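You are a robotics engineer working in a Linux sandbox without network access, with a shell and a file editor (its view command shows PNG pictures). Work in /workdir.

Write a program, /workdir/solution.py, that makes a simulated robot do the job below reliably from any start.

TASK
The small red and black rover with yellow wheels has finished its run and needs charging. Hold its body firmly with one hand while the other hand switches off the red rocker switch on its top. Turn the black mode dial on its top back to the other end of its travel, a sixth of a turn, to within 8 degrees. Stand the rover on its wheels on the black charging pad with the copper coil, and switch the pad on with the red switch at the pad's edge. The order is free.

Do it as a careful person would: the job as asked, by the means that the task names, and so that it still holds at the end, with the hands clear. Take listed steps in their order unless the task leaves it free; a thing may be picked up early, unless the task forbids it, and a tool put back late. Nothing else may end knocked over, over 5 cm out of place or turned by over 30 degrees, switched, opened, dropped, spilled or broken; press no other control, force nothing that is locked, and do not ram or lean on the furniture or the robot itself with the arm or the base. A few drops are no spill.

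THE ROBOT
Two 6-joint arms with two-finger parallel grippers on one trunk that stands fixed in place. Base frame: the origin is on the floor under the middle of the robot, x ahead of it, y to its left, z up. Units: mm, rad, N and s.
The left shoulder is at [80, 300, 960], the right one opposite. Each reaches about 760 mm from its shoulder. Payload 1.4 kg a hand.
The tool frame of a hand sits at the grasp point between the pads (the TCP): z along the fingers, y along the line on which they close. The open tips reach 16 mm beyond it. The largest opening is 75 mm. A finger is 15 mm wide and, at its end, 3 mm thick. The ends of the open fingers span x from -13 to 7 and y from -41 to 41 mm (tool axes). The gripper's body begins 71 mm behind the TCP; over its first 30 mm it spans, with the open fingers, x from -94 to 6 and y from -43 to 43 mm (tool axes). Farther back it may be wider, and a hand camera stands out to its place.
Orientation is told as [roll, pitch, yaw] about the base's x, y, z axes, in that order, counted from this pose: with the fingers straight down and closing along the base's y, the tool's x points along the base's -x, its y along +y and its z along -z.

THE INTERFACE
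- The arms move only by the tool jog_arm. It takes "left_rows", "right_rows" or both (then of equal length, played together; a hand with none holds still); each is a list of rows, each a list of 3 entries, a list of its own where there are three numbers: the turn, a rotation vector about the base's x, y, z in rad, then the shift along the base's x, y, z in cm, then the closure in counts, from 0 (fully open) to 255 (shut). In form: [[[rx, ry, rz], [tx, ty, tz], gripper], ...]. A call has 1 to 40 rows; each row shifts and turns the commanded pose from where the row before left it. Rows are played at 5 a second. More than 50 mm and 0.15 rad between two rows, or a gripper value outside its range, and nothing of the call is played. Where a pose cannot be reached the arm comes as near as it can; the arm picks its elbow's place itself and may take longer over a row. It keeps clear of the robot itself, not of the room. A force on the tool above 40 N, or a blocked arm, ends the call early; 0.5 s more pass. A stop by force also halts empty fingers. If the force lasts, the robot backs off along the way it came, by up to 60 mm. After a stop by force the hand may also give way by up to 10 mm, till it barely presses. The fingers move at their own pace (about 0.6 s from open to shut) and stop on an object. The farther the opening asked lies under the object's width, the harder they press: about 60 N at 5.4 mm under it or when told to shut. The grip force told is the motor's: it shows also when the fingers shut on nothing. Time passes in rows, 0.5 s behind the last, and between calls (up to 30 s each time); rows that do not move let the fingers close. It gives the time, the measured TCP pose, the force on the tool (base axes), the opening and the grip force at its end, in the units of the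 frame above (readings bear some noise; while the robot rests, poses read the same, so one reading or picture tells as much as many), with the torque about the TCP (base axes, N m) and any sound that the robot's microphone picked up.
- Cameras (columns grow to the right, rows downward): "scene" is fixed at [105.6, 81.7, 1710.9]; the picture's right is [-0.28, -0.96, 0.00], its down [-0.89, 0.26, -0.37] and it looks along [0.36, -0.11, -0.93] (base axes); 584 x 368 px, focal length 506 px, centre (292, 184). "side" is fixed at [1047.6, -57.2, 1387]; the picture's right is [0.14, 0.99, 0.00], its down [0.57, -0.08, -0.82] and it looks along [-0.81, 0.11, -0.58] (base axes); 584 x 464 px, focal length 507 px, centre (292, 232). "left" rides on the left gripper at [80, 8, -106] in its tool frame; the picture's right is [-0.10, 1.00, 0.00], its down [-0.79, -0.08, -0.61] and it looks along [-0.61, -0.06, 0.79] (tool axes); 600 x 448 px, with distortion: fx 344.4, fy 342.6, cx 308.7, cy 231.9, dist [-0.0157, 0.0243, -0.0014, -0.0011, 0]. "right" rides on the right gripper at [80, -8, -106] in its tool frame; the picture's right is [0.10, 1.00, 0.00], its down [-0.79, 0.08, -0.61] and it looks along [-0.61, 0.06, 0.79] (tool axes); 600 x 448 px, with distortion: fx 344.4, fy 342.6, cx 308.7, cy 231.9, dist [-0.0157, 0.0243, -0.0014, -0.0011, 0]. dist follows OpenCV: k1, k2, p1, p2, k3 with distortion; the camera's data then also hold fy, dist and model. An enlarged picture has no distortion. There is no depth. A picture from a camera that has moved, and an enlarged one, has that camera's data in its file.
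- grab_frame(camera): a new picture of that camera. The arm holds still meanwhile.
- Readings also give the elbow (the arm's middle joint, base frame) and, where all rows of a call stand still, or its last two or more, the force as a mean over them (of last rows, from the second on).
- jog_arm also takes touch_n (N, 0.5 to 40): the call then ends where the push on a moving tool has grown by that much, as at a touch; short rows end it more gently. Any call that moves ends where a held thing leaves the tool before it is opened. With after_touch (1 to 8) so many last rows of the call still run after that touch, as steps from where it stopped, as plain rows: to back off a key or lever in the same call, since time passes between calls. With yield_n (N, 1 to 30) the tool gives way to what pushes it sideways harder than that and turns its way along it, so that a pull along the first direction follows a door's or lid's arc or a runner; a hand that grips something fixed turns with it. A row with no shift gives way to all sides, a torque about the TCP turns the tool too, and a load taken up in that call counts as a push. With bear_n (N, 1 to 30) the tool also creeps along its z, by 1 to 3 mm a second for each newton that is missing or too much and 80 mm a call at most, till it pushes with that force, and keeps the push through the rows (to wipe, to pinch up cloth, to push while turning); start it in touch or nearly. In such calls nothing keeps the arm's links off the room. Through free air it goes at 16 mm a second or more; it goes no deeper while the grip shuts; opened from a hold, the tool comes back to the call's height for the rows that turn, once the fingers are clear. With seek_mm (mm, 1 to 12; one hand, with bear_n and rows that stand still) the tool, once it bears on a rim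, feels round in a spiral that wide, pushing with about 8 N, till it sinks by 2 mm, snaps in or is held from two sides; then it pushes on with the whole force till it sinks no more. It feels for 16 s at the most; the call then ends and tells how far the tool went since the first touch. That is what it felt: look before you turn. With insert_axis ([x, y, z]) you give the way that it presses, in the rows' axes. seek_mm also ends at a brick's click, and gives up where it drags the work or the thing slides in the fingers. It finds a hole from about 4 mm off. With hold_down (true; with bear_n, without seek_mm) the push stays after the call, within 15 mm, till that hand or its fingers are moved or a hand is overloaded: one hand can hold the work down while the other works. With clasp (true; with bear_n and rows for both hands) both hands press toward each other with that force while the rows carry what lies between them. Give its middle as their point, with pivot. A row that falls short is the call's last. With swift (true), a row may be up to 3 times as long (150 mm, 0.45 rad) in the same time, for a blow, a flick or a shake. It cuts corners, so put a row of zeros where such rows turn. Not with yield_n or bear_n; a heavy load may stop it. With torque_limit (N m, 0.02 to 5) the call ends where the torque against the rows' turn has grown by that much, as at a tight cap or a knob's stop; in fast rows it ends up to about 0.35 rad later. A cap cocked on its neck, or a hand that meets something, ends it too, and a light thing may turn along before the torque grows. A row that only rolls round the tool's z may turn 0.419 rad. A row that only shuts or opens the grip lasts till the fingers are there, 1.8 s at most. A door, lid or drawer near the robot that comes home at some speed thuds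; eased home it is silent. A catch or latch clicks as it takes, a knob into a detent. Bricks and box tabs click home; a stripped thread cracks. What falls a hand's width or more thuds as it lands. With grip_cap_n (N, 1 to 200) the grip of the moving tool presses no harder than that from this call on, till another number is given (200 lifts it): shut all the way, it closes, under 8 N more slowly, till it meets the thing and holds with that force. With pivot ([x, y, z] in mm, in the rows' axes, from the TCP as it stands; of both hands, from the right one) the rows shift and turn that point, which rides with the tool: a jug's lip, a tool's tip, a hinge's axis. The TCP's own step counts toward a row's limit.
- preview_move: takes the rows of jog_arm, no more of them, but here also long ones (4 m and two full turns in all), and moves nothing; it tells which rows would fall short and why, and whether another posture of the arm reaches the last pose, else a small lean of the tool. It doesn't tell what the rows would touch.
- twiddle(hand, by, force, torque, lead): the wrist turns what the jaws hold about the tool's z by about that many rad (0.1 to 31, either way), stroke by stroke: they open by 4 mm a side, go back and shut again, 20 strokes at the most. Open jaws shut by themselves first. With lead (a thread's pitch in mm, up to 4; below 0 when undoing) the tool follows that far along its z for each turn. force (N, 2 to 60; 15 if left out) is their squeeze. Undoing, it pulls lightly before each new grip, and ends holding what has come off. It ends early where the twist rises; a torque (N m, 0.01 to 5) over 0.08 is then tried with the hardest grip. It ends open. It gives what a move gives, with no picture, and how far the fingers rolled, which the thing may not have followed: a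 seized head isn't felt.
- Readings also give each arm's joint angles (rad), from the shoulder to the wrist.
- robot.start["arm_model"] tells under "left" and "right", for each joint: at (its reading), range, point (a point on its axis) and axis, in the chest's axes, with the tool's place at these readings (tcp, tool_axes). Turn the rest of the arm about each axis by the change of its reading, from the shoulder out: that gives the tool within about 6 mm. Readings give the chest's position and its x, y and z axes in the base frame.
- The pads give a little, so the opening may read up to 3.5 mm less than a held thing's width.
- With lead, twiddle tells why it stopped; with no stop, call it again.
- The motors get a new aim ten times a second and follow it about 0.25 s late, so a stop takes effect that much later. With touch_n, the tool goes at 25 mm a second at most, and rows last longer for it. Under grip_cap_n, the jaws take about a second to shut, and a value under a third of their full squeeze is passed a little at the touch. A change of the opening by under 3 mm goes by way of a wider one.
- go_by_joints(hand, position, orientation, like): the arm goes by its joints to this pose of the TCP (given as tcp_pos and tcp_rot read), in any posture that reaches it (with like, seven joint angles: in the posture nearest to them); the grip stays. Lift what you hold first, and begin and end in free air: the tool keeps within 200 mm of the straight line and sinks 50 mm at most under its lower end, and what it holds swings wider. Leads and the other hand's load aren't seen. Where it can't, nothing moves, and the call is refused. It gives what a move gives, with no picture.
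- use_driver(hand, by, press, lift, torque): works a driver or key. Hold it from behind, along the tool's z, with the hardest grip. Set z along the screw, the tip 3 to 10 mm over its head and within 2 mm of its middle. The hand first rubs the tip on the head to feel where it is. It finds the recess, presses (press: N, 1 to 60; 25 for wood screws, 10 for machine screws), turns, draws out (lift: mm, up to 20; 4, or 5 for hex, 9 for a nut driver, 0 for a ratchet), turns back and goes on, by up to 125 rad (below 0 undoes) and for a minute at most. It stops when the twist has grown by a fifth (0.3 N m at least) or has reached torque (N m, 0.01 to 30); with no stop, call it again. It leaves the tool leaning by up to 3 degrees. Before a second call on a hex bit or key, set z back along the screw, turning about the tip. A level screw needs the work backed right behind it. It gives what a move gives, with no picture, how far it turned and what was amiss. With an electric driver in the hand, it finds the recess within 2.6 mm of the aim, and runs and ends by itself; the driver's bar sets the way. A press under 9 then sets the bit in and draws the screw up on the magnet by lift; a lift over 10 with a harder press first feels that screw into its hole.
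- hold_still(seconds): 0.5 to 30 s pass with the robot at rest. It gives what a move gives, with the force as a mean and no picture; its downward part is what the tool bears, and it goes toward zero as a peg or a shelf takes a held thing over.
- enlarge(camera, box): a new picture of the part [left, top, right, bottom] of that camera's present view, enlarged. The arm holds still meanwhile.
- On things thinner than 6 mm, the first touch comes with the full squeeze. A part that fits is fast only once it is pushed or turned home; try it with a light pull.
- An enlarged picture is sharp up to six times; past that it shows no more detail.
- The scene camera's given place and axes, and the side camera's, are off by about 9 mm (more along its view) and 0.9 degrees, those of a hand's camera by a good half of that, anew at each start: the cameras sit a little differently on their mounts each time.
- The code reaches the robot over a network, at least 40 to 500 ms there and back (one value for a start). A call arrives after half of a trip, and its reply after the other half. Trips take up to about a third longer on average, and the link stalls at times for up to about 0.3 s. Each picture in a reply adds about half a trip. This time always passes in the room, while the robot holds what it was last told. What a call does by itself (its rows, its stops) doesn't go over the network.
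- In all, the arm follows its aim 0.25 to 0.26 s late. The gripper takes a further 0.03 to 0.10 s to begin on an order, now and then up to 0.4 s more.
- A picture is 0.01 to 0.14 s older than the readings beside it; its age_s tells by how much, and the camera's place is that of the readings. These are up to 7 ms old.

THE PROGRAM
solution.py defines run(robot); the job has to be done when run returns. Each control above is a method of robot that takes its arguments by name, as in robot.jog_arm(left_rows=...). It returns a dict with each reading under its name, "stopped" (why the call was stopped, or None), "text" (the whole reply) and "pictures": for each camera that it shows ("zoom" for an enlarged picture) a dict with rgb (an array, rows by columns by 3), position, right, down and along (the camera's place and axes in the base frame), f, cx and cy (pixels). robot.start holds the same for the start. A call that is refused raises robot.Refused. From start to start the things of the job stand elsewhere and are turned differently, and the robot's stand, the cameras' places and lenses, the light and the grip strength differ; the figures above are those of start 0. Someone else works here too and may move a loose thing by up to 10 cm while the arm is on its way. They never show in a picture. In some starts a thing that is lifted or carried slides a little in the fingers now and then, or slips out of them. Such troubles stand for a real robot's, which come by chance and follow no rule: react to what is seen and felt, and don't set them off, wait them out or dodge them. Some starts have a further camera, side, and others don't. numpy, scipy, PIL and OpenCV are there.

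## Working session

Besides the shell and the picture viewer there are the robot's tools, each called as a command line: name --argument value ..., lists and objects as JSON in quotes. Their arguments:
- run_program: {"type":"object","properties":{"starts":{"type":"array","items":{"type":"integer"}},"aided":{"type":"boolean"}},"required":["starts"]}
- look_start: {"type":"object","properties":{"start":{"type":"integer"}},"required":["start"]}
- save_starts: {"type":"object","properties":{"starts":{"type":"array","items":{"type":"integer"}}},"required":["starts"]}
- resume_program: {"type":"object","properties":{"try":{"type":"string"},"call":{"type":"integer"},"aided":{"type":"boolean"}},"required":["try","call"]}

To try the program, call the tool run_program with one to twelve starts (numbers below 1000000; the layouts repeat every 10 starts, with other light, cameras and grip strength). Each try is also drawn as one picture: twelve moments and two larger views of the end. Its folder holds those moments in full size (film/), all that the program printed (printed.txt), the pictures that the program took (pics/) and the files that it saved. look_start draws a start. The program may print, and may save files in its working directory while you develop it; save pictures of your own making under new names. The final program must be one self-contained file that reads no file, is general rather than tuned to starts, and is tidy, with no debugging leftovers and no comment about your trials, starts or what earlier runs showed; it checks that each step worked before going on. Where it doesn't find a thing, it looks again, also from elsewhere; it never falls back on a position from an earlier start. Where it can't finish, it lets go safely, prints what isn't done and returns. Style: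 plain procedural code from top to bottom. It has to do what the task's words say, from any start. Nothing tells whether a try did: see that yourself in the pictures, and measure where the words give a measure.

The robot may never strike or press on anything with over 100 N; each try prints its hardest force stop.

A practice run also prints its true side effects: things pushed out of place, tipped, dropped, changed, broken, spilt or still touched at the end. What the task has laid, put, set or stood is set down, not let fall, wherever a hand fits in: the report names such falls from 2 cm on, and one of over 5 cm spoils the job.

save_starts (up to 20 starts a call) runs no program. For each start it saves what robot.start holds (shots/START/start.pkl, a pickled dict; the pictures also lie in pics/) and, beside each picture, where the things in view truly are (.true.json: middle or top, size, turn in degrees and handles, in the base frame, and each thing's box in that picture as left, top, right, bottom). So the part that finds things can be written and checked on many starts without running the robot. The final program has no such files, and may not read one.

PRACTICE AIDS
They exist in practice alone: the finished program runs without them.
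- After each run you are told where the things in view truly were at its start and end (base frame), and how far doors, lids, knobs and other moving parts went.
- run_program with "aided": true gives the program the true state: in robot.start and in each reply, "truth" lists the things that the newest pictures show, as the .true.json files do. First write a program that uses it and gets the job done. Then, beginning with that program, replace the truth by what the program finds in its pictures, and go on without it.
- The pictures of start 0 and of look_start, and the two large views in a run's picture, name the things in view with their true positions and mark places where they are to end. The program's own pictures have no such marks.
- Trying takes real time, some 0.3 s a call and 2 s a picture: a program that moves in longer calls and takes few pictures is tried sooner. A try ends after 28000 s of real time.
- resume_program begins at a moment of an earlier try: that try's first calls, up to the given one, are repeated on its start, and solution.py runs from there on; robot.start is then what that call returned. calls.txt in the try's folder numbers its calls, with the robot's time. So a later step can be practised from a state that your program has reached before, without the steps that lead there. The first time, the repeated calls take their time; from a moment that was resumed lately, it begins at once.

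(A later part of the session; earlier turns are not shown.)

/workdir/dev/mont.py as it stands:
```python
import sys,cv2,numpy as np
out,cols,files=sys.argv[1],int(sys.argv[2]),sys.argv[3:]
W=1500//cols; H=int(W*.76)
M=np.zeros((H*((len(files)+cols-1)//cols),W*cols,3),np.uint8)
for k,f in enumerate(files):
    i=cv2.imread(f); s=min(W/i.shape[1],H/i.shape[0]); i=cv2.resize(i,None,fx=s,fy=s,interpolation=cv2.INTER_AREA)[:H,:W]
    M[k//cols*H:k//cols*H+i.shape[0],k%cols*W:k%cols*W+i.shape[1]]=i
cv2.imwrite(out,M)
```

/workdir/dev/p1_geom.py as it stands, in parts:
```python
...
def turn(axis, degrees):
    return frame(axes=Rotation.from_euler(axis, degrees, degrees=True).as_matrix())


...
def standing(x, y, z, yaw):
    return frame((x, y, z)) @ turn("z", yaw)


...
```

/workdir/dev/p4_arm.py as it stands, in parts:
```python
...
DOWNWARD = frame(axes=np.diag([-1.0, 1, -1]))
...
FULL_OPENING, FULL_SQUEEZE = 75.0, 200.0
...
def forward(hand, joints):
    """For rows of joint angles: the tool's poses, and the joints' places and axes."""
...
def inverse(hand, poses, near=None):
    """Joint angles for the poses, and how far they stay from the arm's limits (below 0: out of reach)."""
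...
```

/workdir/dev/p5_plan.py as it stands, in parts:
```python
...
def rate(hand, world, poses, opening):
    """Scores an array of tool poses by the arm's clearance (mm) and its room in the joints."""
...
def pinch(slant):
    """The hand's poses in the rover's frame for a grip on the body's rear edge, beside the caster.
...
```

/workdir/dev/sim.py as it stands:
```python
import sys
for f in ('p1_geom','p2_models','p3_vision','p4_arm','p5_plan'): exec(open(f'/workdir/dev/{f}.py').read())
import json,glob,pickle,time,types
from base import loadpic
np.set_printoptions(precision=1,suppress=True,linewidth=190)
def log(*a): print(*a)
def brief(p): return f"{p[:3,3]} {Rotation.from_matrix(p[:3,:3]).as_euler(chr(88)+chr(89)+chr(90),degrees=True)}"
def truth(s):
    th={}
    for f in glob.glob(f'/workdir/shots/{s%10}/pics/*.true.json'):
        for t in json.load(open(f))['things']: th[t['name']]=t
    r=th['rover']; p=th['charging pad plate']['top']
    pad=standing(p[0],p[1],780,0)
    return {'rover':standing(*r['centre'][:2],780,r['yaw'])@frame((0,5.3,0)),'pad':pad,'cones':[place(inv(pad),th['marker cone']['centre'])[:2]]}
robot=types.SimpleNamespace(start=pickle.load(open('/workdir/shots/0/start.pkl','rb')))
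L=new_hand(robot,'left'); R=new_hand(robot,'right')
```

```bash
cd /workdir; awk '/ROUND 0/,/ROUND 2/' runs/017_start0/log.txt | grep -v "shot\|off" | cut -c1-150; echo; awk '/ROUND 8/,/ROUND 9/' runs/017_start0/log.txt | grep -v "shot\|off\|settle" | cut -c1-150; cd runs/017_start0; python3 ../../dev/mont.py /workdir/dev/m.png 3 dbg_{06,07,09,11,12,47}.jpg
```

```text
  travel left (0, 0) 14 27 [0.41, 0.56, 1.2, 1.3, 1.57, 0.0]
    l [416.4 144.4 952.8] lag [ 0.7 -2.9 -2.5] F [-2.6  1.9 -1. ] w 74.9 0.0 
  plan right [-82.1 -35.   38.8] [  0. -15.   0.] to [0. 3. 4.] score 27 effort 3.5
  travel left (0, 0) 15 27 [-0.82, 0.5, 1.28, 1.36, 1.57, -0.04]
    l [297.5 561.6 961.6] lag [-0.6 -1.6  1.9] F [3.9 1.9 1.7] w 74.9 0.1 
  travel right (0, 0) 8 35 [0.79, 0.76, 0.96, 1.07, 1.57, -0.0]
    r [410.8  52.7 932.2] lag [-2.2  0.1 -4. ] F [-0.7 -1.   0.3] w 75.1 0.0 
  plan right [-79.6 -35.   38.6] [  0. -20.   0.] to [0. 3. 4.] score 20 effort 3.9
  travel right (0, 0) 0 5 [0.79, 0.77, 1.14, 0.9, 1.67, 0.22]
    r [412.8  45.  883.5] lag [-1.1  0.6  4.4] F [-0.3 -0.4 -1.2] w 75.1 0.0 
    r [413.8  46.1 852. ] lag [-0.6 -1.4 -7.4] F [-3.4 -1.3  1.1] w 75.1 0.1 
    settle [0.6 0.2 0.1] [-0.  -0.2 -0.2] [0. 0. 0. 0. 0. 0.]
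    r [423.8  53.2 820.7] lag [ 1.9 -1.6 -5.4] F [-7.7 -7.3 -0.1] w 75.1 0.1 
    settle [ 0.5 -1.1 -0.6] [-0.2  0.1 -0.1] [0. 0. 0. 0. 0. 0.]
    r [423.8  52.6 820.8] lag [ 1.3  0.1 -4.9] F [1.3 2.5 1. ] w 63.2 59.1 
    r [422.5  50.2 824.4] lag [ 6.7  5.8 18.3] F [ 2.9  2.7 -5.1] w 63.2 59.0 
    r [426.7  58.2 829.2] lag [19.4 -3.4  0.8] F [-9.4 -8.  -1.4] w 63.2 59.1 
    haul [15.6 -3.3 -0.4] [ 0.5 -2.9 -2.3]
    r [442.8  55.1 827.6] lag [20.4 -2.7  2.4] F [-7.7 -5.3 -1.2] w 63.2 58.8 
    haul [-0.5 -0.2  1.2] [ 0.6 -2.7 -2.1]
    r [447.1  10.4 825.8] lag [11.9 -7.9 14.7] F [ 7.9  9.  -3.9] w 63.2 59.8 
    haul [  7.6 -10.2   3.9] [-1.7 -1.1 -1.8]
    r [451.6  -3.  828.2] lag [17.  -5.8 18.9] F [ 2.8  6.  -3.5] w 63.2 58.8 
    haul [3.1 3.2 1.5] [-0.7 -1.9 -2.1]
    r [451.3  -3.1 830.8] lag [17.8 -4.   5.3] F [ 1.1  2.5 -0.5] w 63.2 58.8 
    haul [ 3.4  3.3 -1.1] [-0.1 -3.1 -1.7]
    r [453.   -2.8 831. ] lag [21.1  0.1  4.4] F [-7.6 -3.  -1. ] w 63.2 58.9 
    r [452.6 -82.4 824.3] lag [ 10.4 -11.9  16.3] F [ 4.9  6.  -4.6] w 63.2 58.4 
    haul [  5.8 -13.5   6.9] [-1.7 -1.3 -1.5]
    r [455.9 -85.1 825.9] lag [ 12.4 -25.4  21.7] F [ 6.1  9.3 -7.2] w 63.2 59.4 
    haul [  2.5 -10.8   5.3] [-3.7 -1.9 -2.7]
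    r [459.2 -86.2 830.9] lag [ 11.1 -35.4  21.6] F [ 2.3  8.6 -8.4] w 63.2 59.2 
    haul [-0.8 -9.7  0.3] [-5.1 -1.5 -3.6]
    r [459.4 -86.1 831.5] lag [ 10.2 -36.1  21.3] F [ 2.3  8.7 -8.8] w 63.2 58.9 
    r [460.7 -89.6 826.2] lag [  3.9 -43.5  14.6] F [ 9.7 13.9 -8.9] w 63.3 59.9 
    haul [ -0.7 -44.8   5.6] [-7.7  0.4 -4.3]
    r [464.8 -92.6 832. ] lag [ -2.1 -68.3  13.8] F [  5.6  16.4 -11.6] w 63.3 59.5 
    haul [ -4.8 -41.8  -0.2] [-10.8   2.   -6. ]
    r [463.8 -92.1 832.3] lag [ -5.9 -68.7  13.2] F [ 10.1  18.7 -11.5] w 63.3 59.5 
    haul [ -3.8 -42.3  -0.5] [-11.6   2.5  -5.7]
    r [462.8 -91.9 832.5] lag [ -8.8 -68.9  12.4] F [  6.3  16.2 -14. ] w 63.3 59.4 
    r [462.4 -87.8 827.4] lag [ -1.   -7.5 -11.8] F [-1.8 -0.6  5.5] w 63.3 59.5 
    r [461.  -89.1 825.6] lag [ 0.1 -2.  -5.2] F [-5.7 -2.2  1.1] w 74.9 0.1 
    r [447.6 -99.5 886. ] lag [ 1.  -0.7  7.1] F [ 1.3  0.9 -2. ] w 74.9 0.0 
  travel right (0.1, 0) 1 28 [-0.82, 0.5, 1.28, 1.36, 1.57, -0.04]
    r [ 298.9 -559.   959.7] lag [-0.4 -2.7 -2.8] F [-3.   3.8 -2.7] w 74.9 0.1 
survey pad [ 533.6 -103.7  774.5] [ 0.   0.  -0.1] rover [-1.1 60.5  4.3] [-1.7  0.5 11. ] [array([-139.7,  550.4])]
  travel right (0, 0) 21 29 [0.5, 0.84, 0.75, 1.37, 1.57, -0.0]
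    r [464.7 -77.7 945.2] lag [ 0.2 -1.6 -3.9] F [-4.5 -0.9 -0.9] w 74.9 0.1 
  plan right [-82.1 -35.   38.8] [  0. -15.   0.] to [0. 3. 4.] score 27 effort 2.4
  travel right (0, 0) 0 11 [0.53, 0.64, 1.34, 0.94, 1.7, 0.29]
    r [446.2 -88.2 886.1] lag [-0.5  1.1  4.4] F [3.7 2.1 0.8] w 74.9 0.2 
    r [448.6 -86.  856.8] lag [-2.3 -3.1 -8.5] F [3.5 3.4 2.2] w 74.9 0.0 
    settle [-0.7 -1.8 -1.8] [-0.2 -0.3  0.1] [0. 0. 0. 0. 0. 0.]
    r [446.4 -88.3 851.9] lag [ 1.4 -2.5  2.8] F [ 4.8  3.2 -1.9] w 74.9 0.0 
    settle [1.5 0.5 3.1] [ 0.1 -0.4  0.2] [ -1.   0.  19. -15.   0.  -1.]
    r [447.3 -88.5 853.1] lag [ 2.6 -1.6  5.8] F [ 1.   1.4 -1.4] w 74.9 0.0 
    settle [0.6 0.7 1.9] [ 0.1 -0.1  0. ] [ -1.  -4.  19. -15.   0.  -4.]
    r [453.5 -87.7 818.1] lag [ 0.5 -4.  -5.1] F [-3.7 -1.5  1.3] w 74.9 0.0 
    settle [2.9 0.2 4. ] [ 0.3 -0.3 -0.1] [ -1.  -4.  19. -15.   0.  -4.]
    r [454.8 -89.2 818.6] lag [ 2.5 -1.4  0.6] F [ 1.6  1.  -0.1] w 74.9 0.1 
    settle [1.6 1.7 3.5] [-0.  -0.3 -0. ] [ -4.  -4.  13. -14.   0.  -5.]
    r [456.7 -87.8 821.4] lag [ 2.1 -0.7  1.7] F [-4.3 -1.5 -1.8] w 74.9 0.1 
    unsettled [-0.3  0.3  0.7] [ 0.1  0.  -0.1]
    r [457.  -88.1 821.5] lag [ 2.1 -0.7  0.8] F [-4.1 -1.5 -0.3] w 63.0 59.6 
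    r [457.4 -87.4 826.1] lag [ 6.6  0.7 17. ] F [-0.6 -0.9 -5.9] w 63.0 59.6 
    r [453.3 -90.9 823.5] lag [  7.3 -47.5  19.4] F [ 7.6 14.8 -7.5] w 63.0 59.6 
    haul [  0.6 -45.5   9. ] [-7.6  0.3 -4.5]
    r [459.7 -93.4 832.6] lag [ -0.6 -71.4  18.9] F [ 10.4  18.1 -11.1] w 63.0 59.4 
    haul [ -5.8 -43.   -0.1] [-11.2   2.   -6.3]
    r [458.3 -93.2 832.2] lag [ -5.1 -71.5  19. ] F [  8.2  17.  -11.4] w 63.0 59.7 
    haul [ -4.4 -43.2   0.3] [-12.1   2.8  -6. ]
    r [458.  -92.7 834.2] lag [ -9.2 -72.   17.2] F [ 10.   17.9 -12.7] w 63.0 59.4 
    r [457.4 -89.9 826. ] lag [ 1.9 -7.4 -6.7] F [-4.2 -0.3  0.9] w 63.0 59.6 
    r [459.1 -92.6 825.3] lag [-0.4 -1.9 -4.2] F [ 0.9 -0.4  1.4] w 75.2 0.1 
    r [ 447.3 -104.   888.2] lag [ 3.9 -0.   7.7] F [-0.7  0.8 -2.9] w 75.2 0.1 
  travel right (0.1, 0) 2 28 [-0.82, 0.5, 1.28, 1.36, 1.57, -0.04]
    r [ 298.7 -561.5  959.4] lag [-0.8 -2.2 -1.2] F [-4.1  3.5 -1.8] w 75.2 0.0 
survey pad [ 533.6 -103.7  774.2] [ 0.   0.  -0.1] rover [-2.9 60.9  5.1] [-1.6  0.3 11.8] [array([-139.5,  550.3])]

  travel right (0, 0) 18 29 [0.51, 0.8, 0.83, 1.34, 1.57, -0.0]
    r [455.3 -79.2 940.9] lag [ 1.   4.7 -2.7] F [-5.4 -3.8 -0.9] w 75.1 0.1 
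  plan right [-82.1 -35.   38.8] [  0. -15.   0.] to [0. 3. 4.] score 24 effort 2.7
  travel right (0, 0) 0 10 [0.53, 0.62, 1.37, 0.92, 1.69, 0.25]
    r [438.8 -92.6 882.9] lag [-1.4  4.4  4.6] F [ 4.7  2.1 -0.2] w 75.1 0.0 
    r [439.8 -91.7 850.2] lag [-2.1  1.5 -4.9] F [0.4 0.8 0.7] w 75.1 0.0 
    r [439.3 -92.4 851.4] lag [1.9 3.8 4.2] F [ 0.7  0.5 -0.7] w 75.1 0.0 
    r [442.  -91.5 853.7] lag [3.1 5.2 7.9] F [-3.2 -0.7 -2.1] w 75.1 0.0 
    r [450.4 -90.  819.9] lag [-0.9  1.  -4.7] F [-1.7 -0.5  1.1] w 75.1 0.1 
    r [450.8 -90.3 819.6] lag [-1.9  1.2 -6.6] F [-3.1 -1.   3.2] w 63.4 59.4 
    r [450.1 -90.7 824. ] lag [ 6.2  5.  14.8] F [ 5.8  4.  -4.4] w 63.4 59.2 
    r [446.8 -92.5 821.4] lag [ 11.1 -40.9  17.5] F [ 3.  11.4 -6.3] w 63.4 59.0 
    haul [  6.  -43.4   9.2] [-6.4 -1.1 -6.2]
    r [449.8 -96.8 825.7] lag [ 12.2 -63.   22.2] F [ 1.6 15.6 -9.5] w 63.4 59.8 
    haul [  3.  -39.1   4.9] [-10.4  -1.5  -7.5]
    r [452.6 -95.7 832.3] lag [ 15.3 -62.7  23.2] F [ -1.2  14.9 -10.3] w 63.4 59.4 
    haul [  0.2 -40.2  -1.7] [-11.1  -1.6  -7.4]
    r [ 460.3 -154.5  836.5] lag [ 4.7 -5.  14.7] F [-3.2  0.7 -3.8] w 63.4 59.7 
    r [ 458.3 -155.4  829.5] lag [ 1.2  1.1 -9.6] F [-7.3 -1.2  3.1] w 63.5 60.0 
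    r [ 458.6 -156.3  826.1] lag [-1.1  1.1 -3.2] F [-3.9 -0.7  1. ] w 75.5 0.1 
    r [ 451.9 -157.4  888.5] lag [0.2 4.8 8.1] F [ 0.8 -0.3 -2.5] w 75.5 0.1 
  travel right (0.1, 0) 4 27 [-0.82, 0.5, 1.28, 1.36, 1.57, -0.04]
    r [ 305.5 -563.8  958.1] lag [-2.7  3.9 -1.4] F [-3.3  3.9 -2.4] w 75.5 0.1 
survey pad [ 533.2 -103.4  775.6] [ 0.   0.  -0.1] rover [  3.6 -14.9   5. ] [0.7 0.3 7.1] [array([-138.5,  550.1])]
```

View /workdir/dev/m.png

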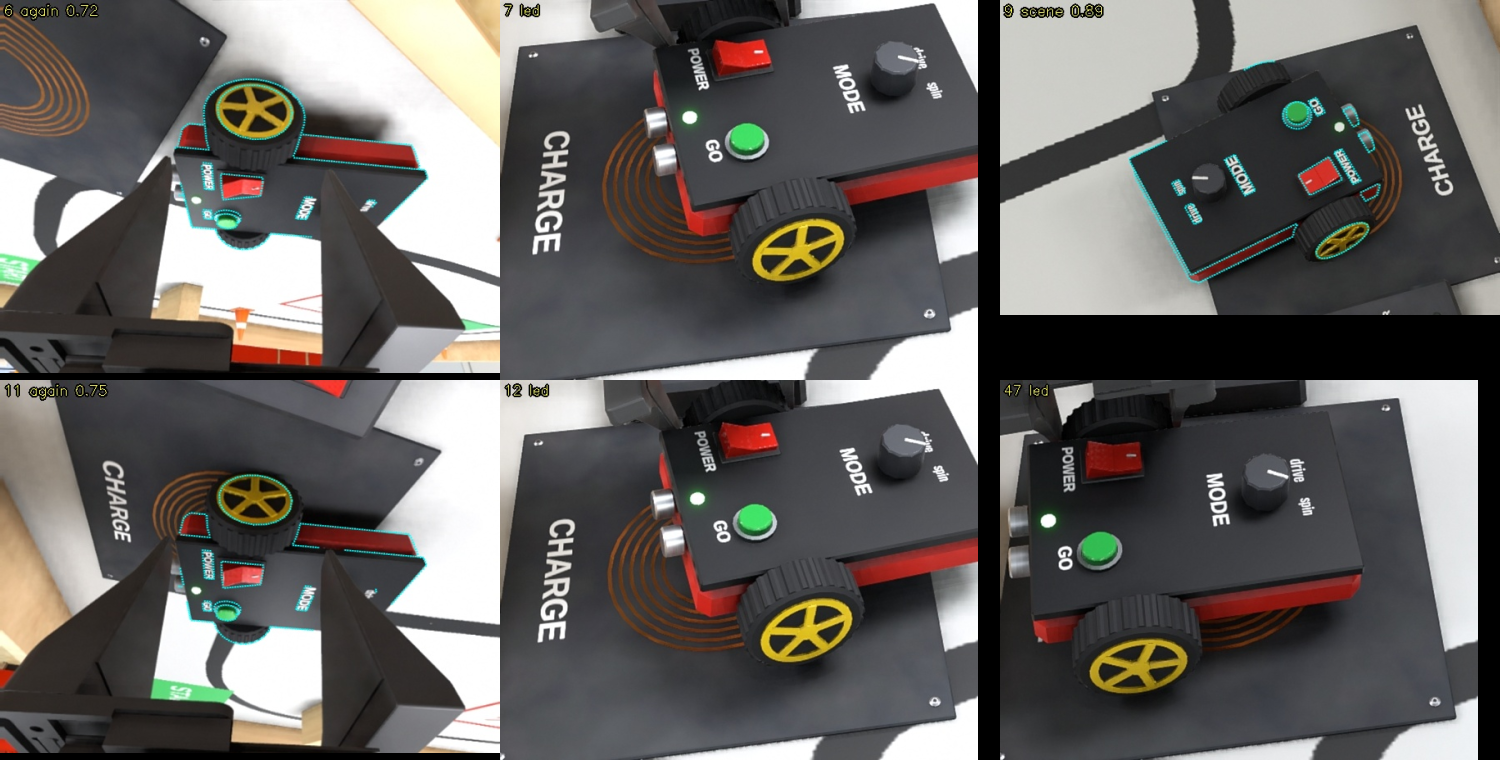

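```bash
cd /workdir; awk '/ROUND 2/,/ROUND 3/' runs/017_start4/log.txt | grep -v "shot\|off" | cut -c1-150; cd runs/017_start4; python3 ../../dev/mont.py /workdir/dev/m.png 3 dbg_{05,06,14,15,16,18}.jpg
```

```text
  travel left (0, 0) 17 26 [0.36, 0.52, 1.27, 1.18, 1.57, 0.0]
    l [428.1 161.1 939.1] lag [ 0.7 -1.7  0.5] F [1.5 0.9 0.3] w 75.0 0.0 
  plan left [ 70.9 -35.   38.3] [  0. -25.   0.] to [-70. 290.  20.] score 33 effort 6.3
  travel left (0, 0) 0 12 [0.37, 1.03, 0.72, 1.11, 1.83, 0.69]
    l [551.8 122.  860.4] lag [ 2.6 -2.9 -5.4] F [-7.6  4.2 -0.5] w 75.0 0.1 
    l [552.5 124.4 849. ] lag [  5.2   2.5 -21.1] F [ 3.  -3.3  6.6] w 74.9 0.0 
    settle [14.2 -0.9 -4. ] [-0.6 -3.2  0.7] [  1.  19.  -6.  28. -13.   7.]
    l [553.9 123.6 848.2] lag [ 17.8   2.4 -24.4] F [-11.5   2.6   8. ] w 74.9 0.1 
    settle [12.8 -0.1 -3.2] [-0.2 -2.6  0.6] [ -4.  22.  12. -47.  -1.   7.]
    l [563.9 121.3 847.7] lag [ 21.3   4.5 -25.4] F [-16.8   3.9   7.5] w 75.0 0.0 
    settle [ 2.8  2.2 -2.7] [ 0.1 -0.4 -0. ] [ -8.  34.  12. -98.  13.  10.]
    l [581.7 124.7 836.8] lag [  6.    3.6 -17.2] F [-3.2  0.8  2.5] w 75.0 0.1 
    settle [-15.   -1.2   8.2] [ 0.3  2.8 -1. ] [ -12.   36.   12. -116.   15.   10.]
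    l [577.5 128.8 827.5] lag [-3.1 -2.6  4. ] F [-1.8  0.6  0.1] w 75.0 0.1 
    unsettled [-10.8  -5.3  17.5] [ 0.   1.4 -0.9]
    l [588.8 133.  801.8] lag [ -5.9   0.6 -14.4] F [-4.6  2.2  2.1] w 75.0 0.0 
    settle [-10.3  -4.9  11.6] [-0.3  1.8 -0.6] [-11.  36.  12. -55.  12.   5.]
    l [584.9 130.  805.6] lag [-10.9  -1.9  -2.6] F [-2.5  2.4 -1.1] w 75.0 0.1 
    settle [-6.4 -1.9  7.8] [ 0.   0.7 -0.4] [-3. 36. -3.  9. -2.  5.]
    l [582.9 130.  807.6] lag [-15.3  -3.7   3.3] F [ 9.4 -1.  -1.4] w 75.0 0.0 
    unsettled [-4.4 -1.9  5.8] [ 0.   0.7 -0.6]
    l [583.9 128.8 807.3] lag [-11.9  -0.7  -2.3] F [ 8.2 -1.2 -0.4] w 63.0 49.2 
    l [581.2 129.7 808.4] lag [-1.5 -4.8 14.2] F [-7.1  4.2 -2.9] w 63.0 49.4 
    l [582.9 131.6 807.6] lag [2.6 2.4 1.3] F [-16.5   5.2  -1.5] w 63.0 49.3 
    haul [9.5 1.7 7.7] [-0.3 -2.1 -0.3]
    l [580.6 139.3 796.3] lag [14.4 -3.5 20.3] F [ 5.2 -3.2 -3. ] w 63.0 49.7 
    haul [11.8 -6.  19. ] [-1.6 -6.1 -0.2]
    l [585.4 139.1 814. ] lag [ 6.7 -3.2 16.2] F [-3.2  0.6 -3.1] w 63.1 49.6 
    haul [ 7.  -5.8  1.3] [-1.6 -3.8 -0.3]
    l [593.5 131.1 830.4] lag [-4.  -2.7  9.2] F [ 5.6 -1.9 -4.7] w 62.9 49.1 
    l [585.7 132.  822.2] lag [ -2.7  -2.3 -10.5] F [-12.8   5.3   0.2] w 62.9 49.6 
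    l [583.8 129.4 821.6] lag [-8.6  1.3 -7.8] F [-5.2  1.4  0. ] w 75.1 0.1 
    l [560.4 127.7 876. ] lag [ 0.7 -3.7  7.4] F [ 6.7 -2.2 -0.5] w 75.1 0.2 
  travel left (0, 0.2) 0 30 [-0.82, 0.5, 1.28, 1.36, 1.57, -0.04]
    l [294.5 553.  957.4] lag [-0.  -1.8 -5.4] F [-4.2 -5.4 -1.1] w 75.1 0.0 
survey pad [ 590.5 -149.6  779.4] [0.  0.  0.9] rover [-74.7 281.   -0.9] [-0.1  0.2 19.9] [array([-69.2, 546.3])]
```

View /workdir/dev/m.png

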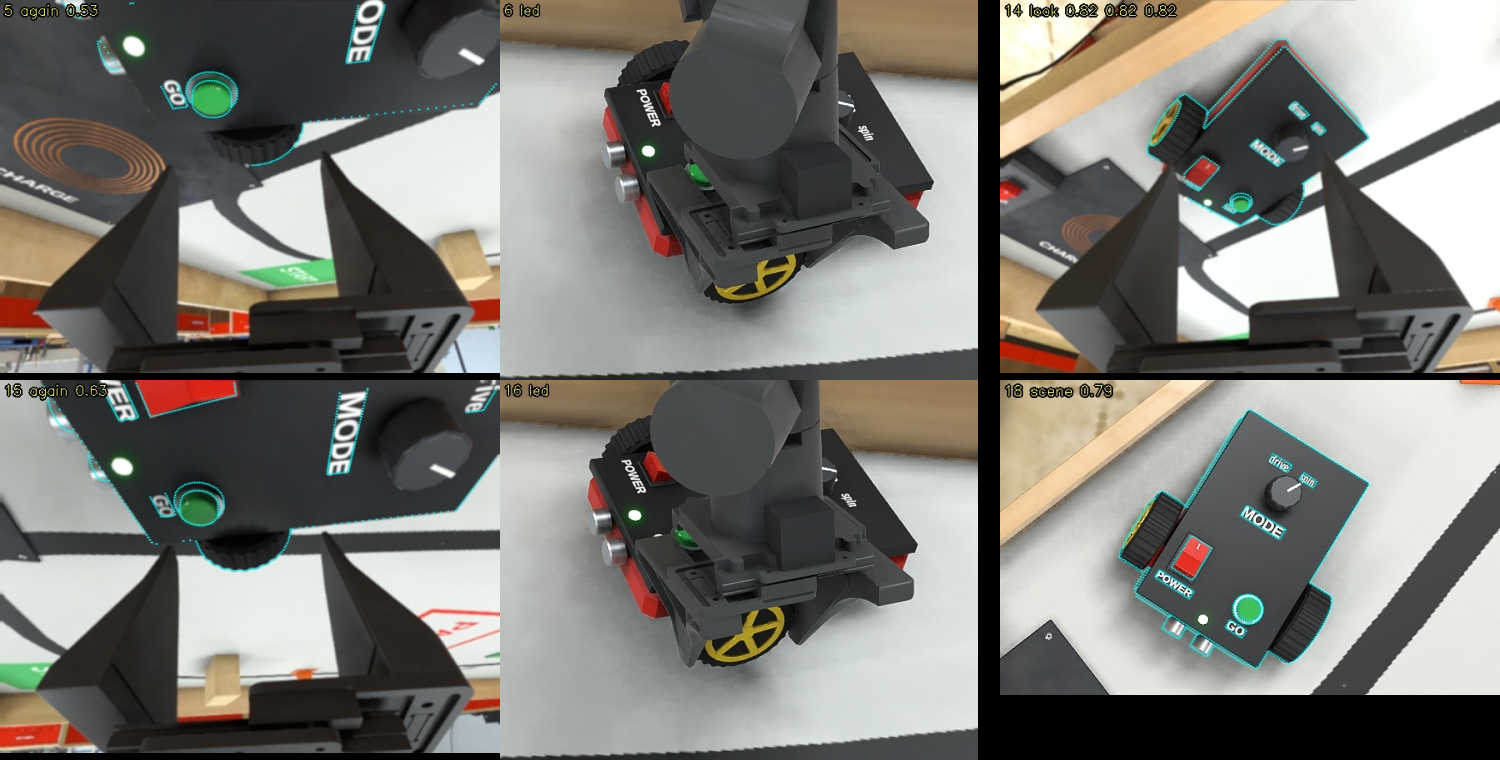

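```bash
cd /workdir; awk '/ROUND 0/,/ROUND 2/' runs/017_start4/log.txt | grep -v "shot\|off" | cut -c1-150; cd dev; cat > t29.py <<'E'
from sim import *
print(L['limits'])
for p,yaw in (((551.8,122,860.4),20),((567,123,845),20),((579,127,813),20)):
    T=standing(*p,yaw)@turn('x',.5)@turn('y',-22)@DOWNWARD
    q,room=inverse(L,T); print((q*100).round(),room)
    tools,piv,ax=forward(L,q); print(piv[0])
    J=np.c_[np.cross(ax[0],tools[0,:3,3]-piv[0])/200,ax[0]]; print(np.linalg.svd(J)[1]*100)
E
python3 t29.py
```

```text
  travel left (0, 0) 20 28 [0.45, 0.66, 1.05, 1.26, 1.57, 0.0]
    l [446.2 109.7 950.2] lag [ 1.5 -0.5 -3.3] F [-4.   2.  -0.8] w 74.9 0.0 
  plan left [ 70.9 -35.   38.3] [  0. -25.   0.] to [-70. 290.  20.] score 33 effort 6.6
  travel left (0, 0) 0 11 [0.5, 1.09, 0.6, 1.06, 1.59, 0.14]
    l [544.8  29.6 870.9] lag [-0.4 -1.1 -5.1] F [ 2.7 -1.4  0.8] w 74.9 0.1 
    l [553.1  30.  845. ] lag [-1.3  2.1 -5. ] F [ 7.2 -4.5 -0.2] w 74.9 0.1 
    settle [-0.8 -0.1  0.8] [ 0.1  0.2 -0.2] [0. 0. 0. 0. 0. 0.]
    l [563.8  25.4 820.7] lag [-1.2  1.5 -1.6] F [ 5.5 -1.6 -0.4] w 74.9 0.0 
    settle [-0.9 -0.5 -6.9] [0.5 1.4 0.2] [0. 0. 0. 0. 0. 0.]
    l [566.7  23.4 817.2] lag [-10.6   5.  -14.3] F [-0.7  0.9  1.5] w 74.9 0.0 
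    settle [-3.8  1.5 -3.4] [0.8 2.  0.2] [ 0.  0. 16. -2.  0.  1.]
    l [560.4  26.6 817.3] lag [-7.4  3.2 -6.4] F [ 2.5 -1.2  0.3] w 74.9 0.1 
    unsettled [ 2.5 -1.7 -3.5] [0.1 0.4 0.1]
    l [563.4  25.8 817.5] lag [-10.2   4.3  -2.6] F [-0.1 -0.6  0.4] w 63.5 49.1 
    l [563.4  25.8 818.4] lag [-5.8  2.7 11.7] F [ 4.1 -3.  -3. ] w 63.5 49.1 
    l [577.3  81.1 817.5] lag [ 1.1  8.5 12.9] F [-9.7  3.6 -3.7] w 63.5 48.7 
    haul [3.9 5.4 8. ] [ 0.3 -0.8  0.2]
    l [577.6  90.  820.5] lag [1.6 6.5 6.4] F [-0.1 -1.5 -2.4] w 63.5 49.5 
    haul [ 3.6 -3.5  5. ] [-0.4 -2.  -0.2]
    l [585.2  90.5 841.4] lag [1.  1.2 4.6] F [-5.6  3.6 -2.7] w 63.5 49.5 
    haul [ -4.   -4.  -15.9] [ 0.1 -0.2 -0.3]
    l [583.4  84.7 823.3] lag [-2.9 -0.1  4.2] F [ 7.2 -2.8 -1.2] w 63.5 49.1 
    l [581.6 132.5 819. ] lag [ 2.6  9.  11.2] F [-0.9 -1.  -2.2] w 63.5 49.4 
    haul [5.7 6.  6.5] [ 0.7 -1.4  0.4]
    l [583.7 141.6 818.5] lag [3.1 7.1 7.1] F [-1.2 -1.  -3.3] w 63.5 49.3 
    haul [ 3.6 -3.1  7. ] [ 0.  -2.8 -0.3]
    l [586.2 143.4 820.4] lag [ 4.1  2.3 12.1] F [ 7.6 -3.6 -3.6] w 63.5 49.4 
    haul [ 1.1 -4.9  5.1] [-0.8 -3.3 -0.6]
    l [585.7 141.7 822.6] lag [ 4.5 -3.9 14.9] F [-4.   1.6 -4.1] w 63.5 49.4 
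    l [586.7 141.  821.3] lag [ -9.1   2.  -10.5] F [ 1.9 -0.9  0.3] w 63.5 49.5 
    l [580.4 143.9 818.4] lag [-1.8 -1.6  1. ] F [-3.8  1.4 -0.9] w 74.8 0.1 
    l [563.7 142.9 886. ] lag [-3.5 -2.8 -4.2] F [-3.3  1.3  0.4] w 74.8 0.0 
  travel left (0.1, 0) 4 27 [-0.82, 0.5, 1.28, 1.36, 1.57, -0.04]
    l [295.  555.1 957.6] lag [-0.1 -1.4  2.9] F [4.3 3.8 1.8] w 74.8 0.1 
survey pad [ 590.5 -149.6  779.4] [0.  0.  0.9] rover [-79.7 299.7  -1. ] [ 0.   0.2 21. ] [array([-69.2, 546.3])]
  travel left (0, 0) 22 25 [0.33, 0.64, 1.06, 1.35, 1.57, 0.0]
    l [434.7 171.  953.3] lag [ 2.1 -1.4 -4.1] F [-0.6  1.   0.4] w 74.8 0.0 
  plan left [ 70.9 -35.   38.3] [  0. -25.   0.] to [-70. 290.  20.] score 33 effort 6.3
  travel left (0, 0) 0 9 [0.35, 0.99, 0.79, 1.08, 1.82, 0.67]
    l [550.4 137.3 863.1] lag [ 1.1 -0.7 -5.8] F [-7.2  2.7 -0.3] w 74.8 0.1 
    l [550.7 139.7 849.1] lag [  5.9   4.  -12.2] F [ 7.9 -4.5  4.9] w 74.7 0.0 
    settle [14.4 -0.6 -4.7] [-0.7 -3.   0.4] [ 0. 13. -1. 34. -4.  5.]
    l [555.2 138.9 848.4] lag [ 14.8   4.6 -19.6] F [-10.8   3.    5.5] w 74.7 0.0 
    settle [ 9.9  0.2 -4. ] [-0.1 -1.9  0.9] [ -6.  13.   9. -38.  -1.   4.]
    l [565.9 138.4 847.8] lag [ 14.6   5.2 -21.9] F [-15.    2.6   6.5] w 74.8 0.0 
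    settle [-0.8  0.7 -3.4] [-0.1  0.5  0.1] [ -9.  28.   9. -75.  12.   4.]
    l [578.9 141.5 831.2] lag [ 0.1  2.1 -8.9] F [ 7.4 -3.3  1.6] w 74.8 0.0 
    settle [-13.8  -2.4  13.2] [ 0.6  2.3 -1. ] [-11.  34.   8. -75.  12.   6.]
    l [571.8 141.8 832.1] lag [-6.2 -0.7  4.3] F [ 8.8 -2.9 -1.4] w 74.7 0.1 
    unsettled [-6.7 -2.7 12.3] [-0.   0.7 -0.4]
    l [582.3 149.1 806.5] lag [ -6.8   0.6 -15.1] F [-5.8  1.6  1.5] w 74.8 0.1 
    settle [-5.4 -5.4  6.3] [-0.6  0.8 -0.5] [-6. 34. -5. -2.  9.  6.]
    l [580.8 146.5 807.6] lag [-8.7 -2.9 -3.6] F [-6.4  2.6  0. ] w 74.8 0.0 
    settle [-3.9 -2.8  5.2] [-0.4  0.4 -0.3] [-4. 34. -6. 14. -5.  6.]
    l [579.8 145.9 808. ] lag [-12.4  -4.9   0.6] F [-4.4  2.6 -0.5] w 74.8 0.0 
    unsettled [-2.9 -2.2  4.8] [-0.2  0.4 -0.1]
    l [580.3 145.7 808.8] lag [-10.   -2.5  -5.1] F [ 2.2 -0.6 -1. ] w 63.5 50.1 
    l [579.6 145.7 810.3] lag [-2.  -4.6 11.9] F [ 1.4  0.9 -3.9] w 63.5 49.7 
    l [580.4 143.8 809.9] lag [  2.7 -12.4  -1.4] F [-5.8  3.5  0.1] w 63.5 49.9 
    haul [ 9.4 -9.4  6.9] [-1.1 -2.5 -0.5]
    l [586.  132.3 805.4] lag [  5.3 -10.1   9.7] F [ 8.5 -2.3 -0.4] w 63.5 49.2 
    haul [ 3.8  2.1 11.4] [-1.3 -3.5 -0. ]
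    l [589.6 131.2 817.4] lag [ 3.4 -5.3 19.2] F [-10.5   3.3  -4.8] w 63.6 49.5 
    haul [ 0.2  3.2 -0.6] [-0.3 -1.8 -0.2]
    l [587.5 130.7 810. ] lag [-5.5 -1.8 -6.6] F [-3.2  1.   1.1] w 63.5 49.8 
    l [586.7 129.8 807.9] lag [-6.7 -1.4 -1.9] F [-2.   0.8 -0.4] w 75.0 0.1 
    l [566.5 127.7 853.6] lag [-2.3 -4.   2.1] F [ 3.6 -1.2  1.4] w 75.0 0.0 
  travel left (0.1, 0.1) 4 29 [-0.82, 0.5, 1.28, 1.36, 1.57, -0.04]
    l [297.5 553.6 957.2] lag [-1.  -0.9 -6. ] F [-3.5 -2.5  0.1] w 75.0 0.0 
survey pad [ 590.5 -149.6  779.4] [0.  0.  0.9] rover [-78.5 284.2  -0.9] [-0.1  0.2 20.8] [array([-69.2, 546.3])]
[[-2.6  3. ]
 [-1.5  2.1]
 [ 0.   3.1]
 [-1.5  1.5]
 [ 0.   3.1]
 [-2.1  2.1]]
[[ 38.  95.  91. 100. 183.  69.]] [0.4]
[[  59.9  299.9  919.2]
 [  78.5  292.5  960.1]
 [ 278.3  213.6 1113.6]
 [ 512.5  120.9 1102. ]
 [ 567.4   99.3 1042.4]
 [ 544.5  118.   998.3]]
[356.4 295.7 145.5 107.4  76.3  20.1]
[[ 36. 104.  79. 101. 182.  67.]] [0.3]
[[  59.9  299.9  919.2]
 [  78.6  292.8  960.1]
 [ 291.9  211.5 1092.9]
 [ 527.4  121.8 1086.5]
 [ 582.7  100.8 1027.1]
 [ 559.7  119.   982.9]]
[362.4 301.8 144.2 107.1  77.   17. ]
[[ 35. 113.  76.  96. 182.  66.]] [0.3]
[[  59.9  299.9  919.2]
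 [  78.7  293.1  960.1]
 [ 302.8  211.5 1073.5]
 [ 539.1  125.5 1054.4]
 [ 594.9  105.3  995.2]
 [ 571.7  123.   950.9]]
[372.3 306.2 141.1 106.8  77.4  16. ]
```

```bash
cd /workdir/dev; cat > t30.py <<'E'
from sim import *
pinches=np.array([pinch(s) for s in range(0,31,3)])
for s in range(10):
    w=truth(s)
    for x,yaw in ((0,4),(-10,-3),(10,11),(-10,11),(10,-3)):
        out=[]
        for y in (3,72):
            r=w['pad']@standing(x,y,3,yaw)
            out.append(rate(L,w,r@pinches,FULL_OPENING).min(1))
        both=np.minimum(*out)
        print(s,x,yaw,'berth',int(out[0].max()),'stage',int(out[1].max()),'both',int(both.max()),'slant',3*both.argmax(), both.round().astype(int) if x==0 else '')
E
python3 t30.py
```

```text
0 0 4 berth 73 stage 62 both 62 slant 15 [ 9 20 31 44 56 63 57 52 48 44 41]
0 -10 -3 berth 70 stage 63 both 63 slant 21 
0 10 11 berth 74 stage 61 both 61 slant 9 
0 -10 11 berth 61 stage 47 both 47 slant 6 
0 10 -3 berth 81 stage 78 both 74 slant 24 
1 0 4 berth 73 stage 62 both 62 slant 15 [ 9 20 31 44 56 63 57 52 48 44 41]
1 -10 -3 berth 70 stage 63 both 63 slant 21 
1 10 11 berth 74 stage 61 both 61 slant 9 
1 -10 11 berth 61 stage 47 both 47 slant 6 
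1 10 -3 berth 81 stage 78 both 74 slant 24 
2 0 4 berth 65 stage 62 both 62 slant 15 [-260 -260   12   40   52   63   57   52   48   44   41]
2 -10 -3 berth 63 stage 62 both 62 slant 21 
2 10 11 berth 65 stage 61 both 61 slant 9 
2 -10 11 berth 58 stage 47 both 47 slant 6 
2 10 -3 berth 60 stage 71 both 60 slant 27 
3 0 4 berth 73 stage 74 both 73 slant 9 [-260   31   58   73   68   63   57   52   48   44   41]
3 -10 -3 berth 69 stage 75 both 69 slant 18 
3 10 11 berth 73 stage 75 both 73 slant 3 
3 -10 11 berth 61 stage 61 both 61 slant 0 
3 10 -3 berth 69 stage 85 both 69 slant 24 
4 0 4 berth 57 stage 68 both 57 slant 18 [-260 -260 -260 -260   29   54   57   52   48   44   41]
4 -10 -3 berth 54 stage 67 both 54 slant 24 
4 10 11 berth 56 stage 67 both 56 slant 9 
4 -10 11 berth 54 stage 54 both 54 slant 3 
4 10 -3 berth 49 stage 63 both 49 slant 30 
5 0 4 berth 73 stage 62 both 62 slant 15 [ 9 20 31 44 56 63 57 52 48 44 41]
5 -10 -3 berth 70 stage 63 both 63 slant 21 
5 10 11 berth 74 stage 61 both 61 slant 9 
5 -10 11 berth 61 stage 47 both 47 slant 6 
5 10 -3 berth 81 stage 78 both 74 slant 24 
6 0 4 berth 80 stage 68 both 68 slant 12 [27 40 52 65 68 63 57 52 48 44 41]
6 -10 -3 berth 77 stage 69 both 69 slant 18 
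6 10 11 berth 80 stage 67 both 67 slant 3 
6 -10 11 berth 61 stage 56 both 56 slant 0 
6 10 -3 berth 82 stage 83 both 79 slant 21 
7 0 4 berth 80 stage 68 both 68 slant 12 [27 40 52 65 68 63 57 52 48 44 41]
7 -10 -3 berth 77 stage 69 both 69 slant 18 
7 10 11 berth 80 stage 67 both 67 slant 3 
7 -10 11 berth 61 stage 56 both 56 slant 0 
7 10 -3 berth 82 stage 83 both 79 slant 21 
8 0 4 berth 57 stage 68 both 57 slant 18 [-260 -260 -260 -260   29   54   57   52   48   44   41]
8 -10 -3 berth 54 stage 67 both 54 slant 24 
8 10 11 berth 56 stage 67 both 56 slant 9 
8 -10 11 berth 54 stage 54 both 54 slant 3 
8 10 -3 berth 49 stage 63 both 49 slant 30 
9 0 4 berth 80 stage 68 both 68 slant 12 [27 40 52 65 68 63 57 52 48 44 41]
9 -10 -3 berth 77 stage 69 both 69 slant 18 
9 10 11 berth 80 stage 67 both 67 slant 3 
9 -10 11 berth 61 stage 56 both 56 slant 0 
9 10 -3 berth 82 stage 83 both 79 slant 21 
```

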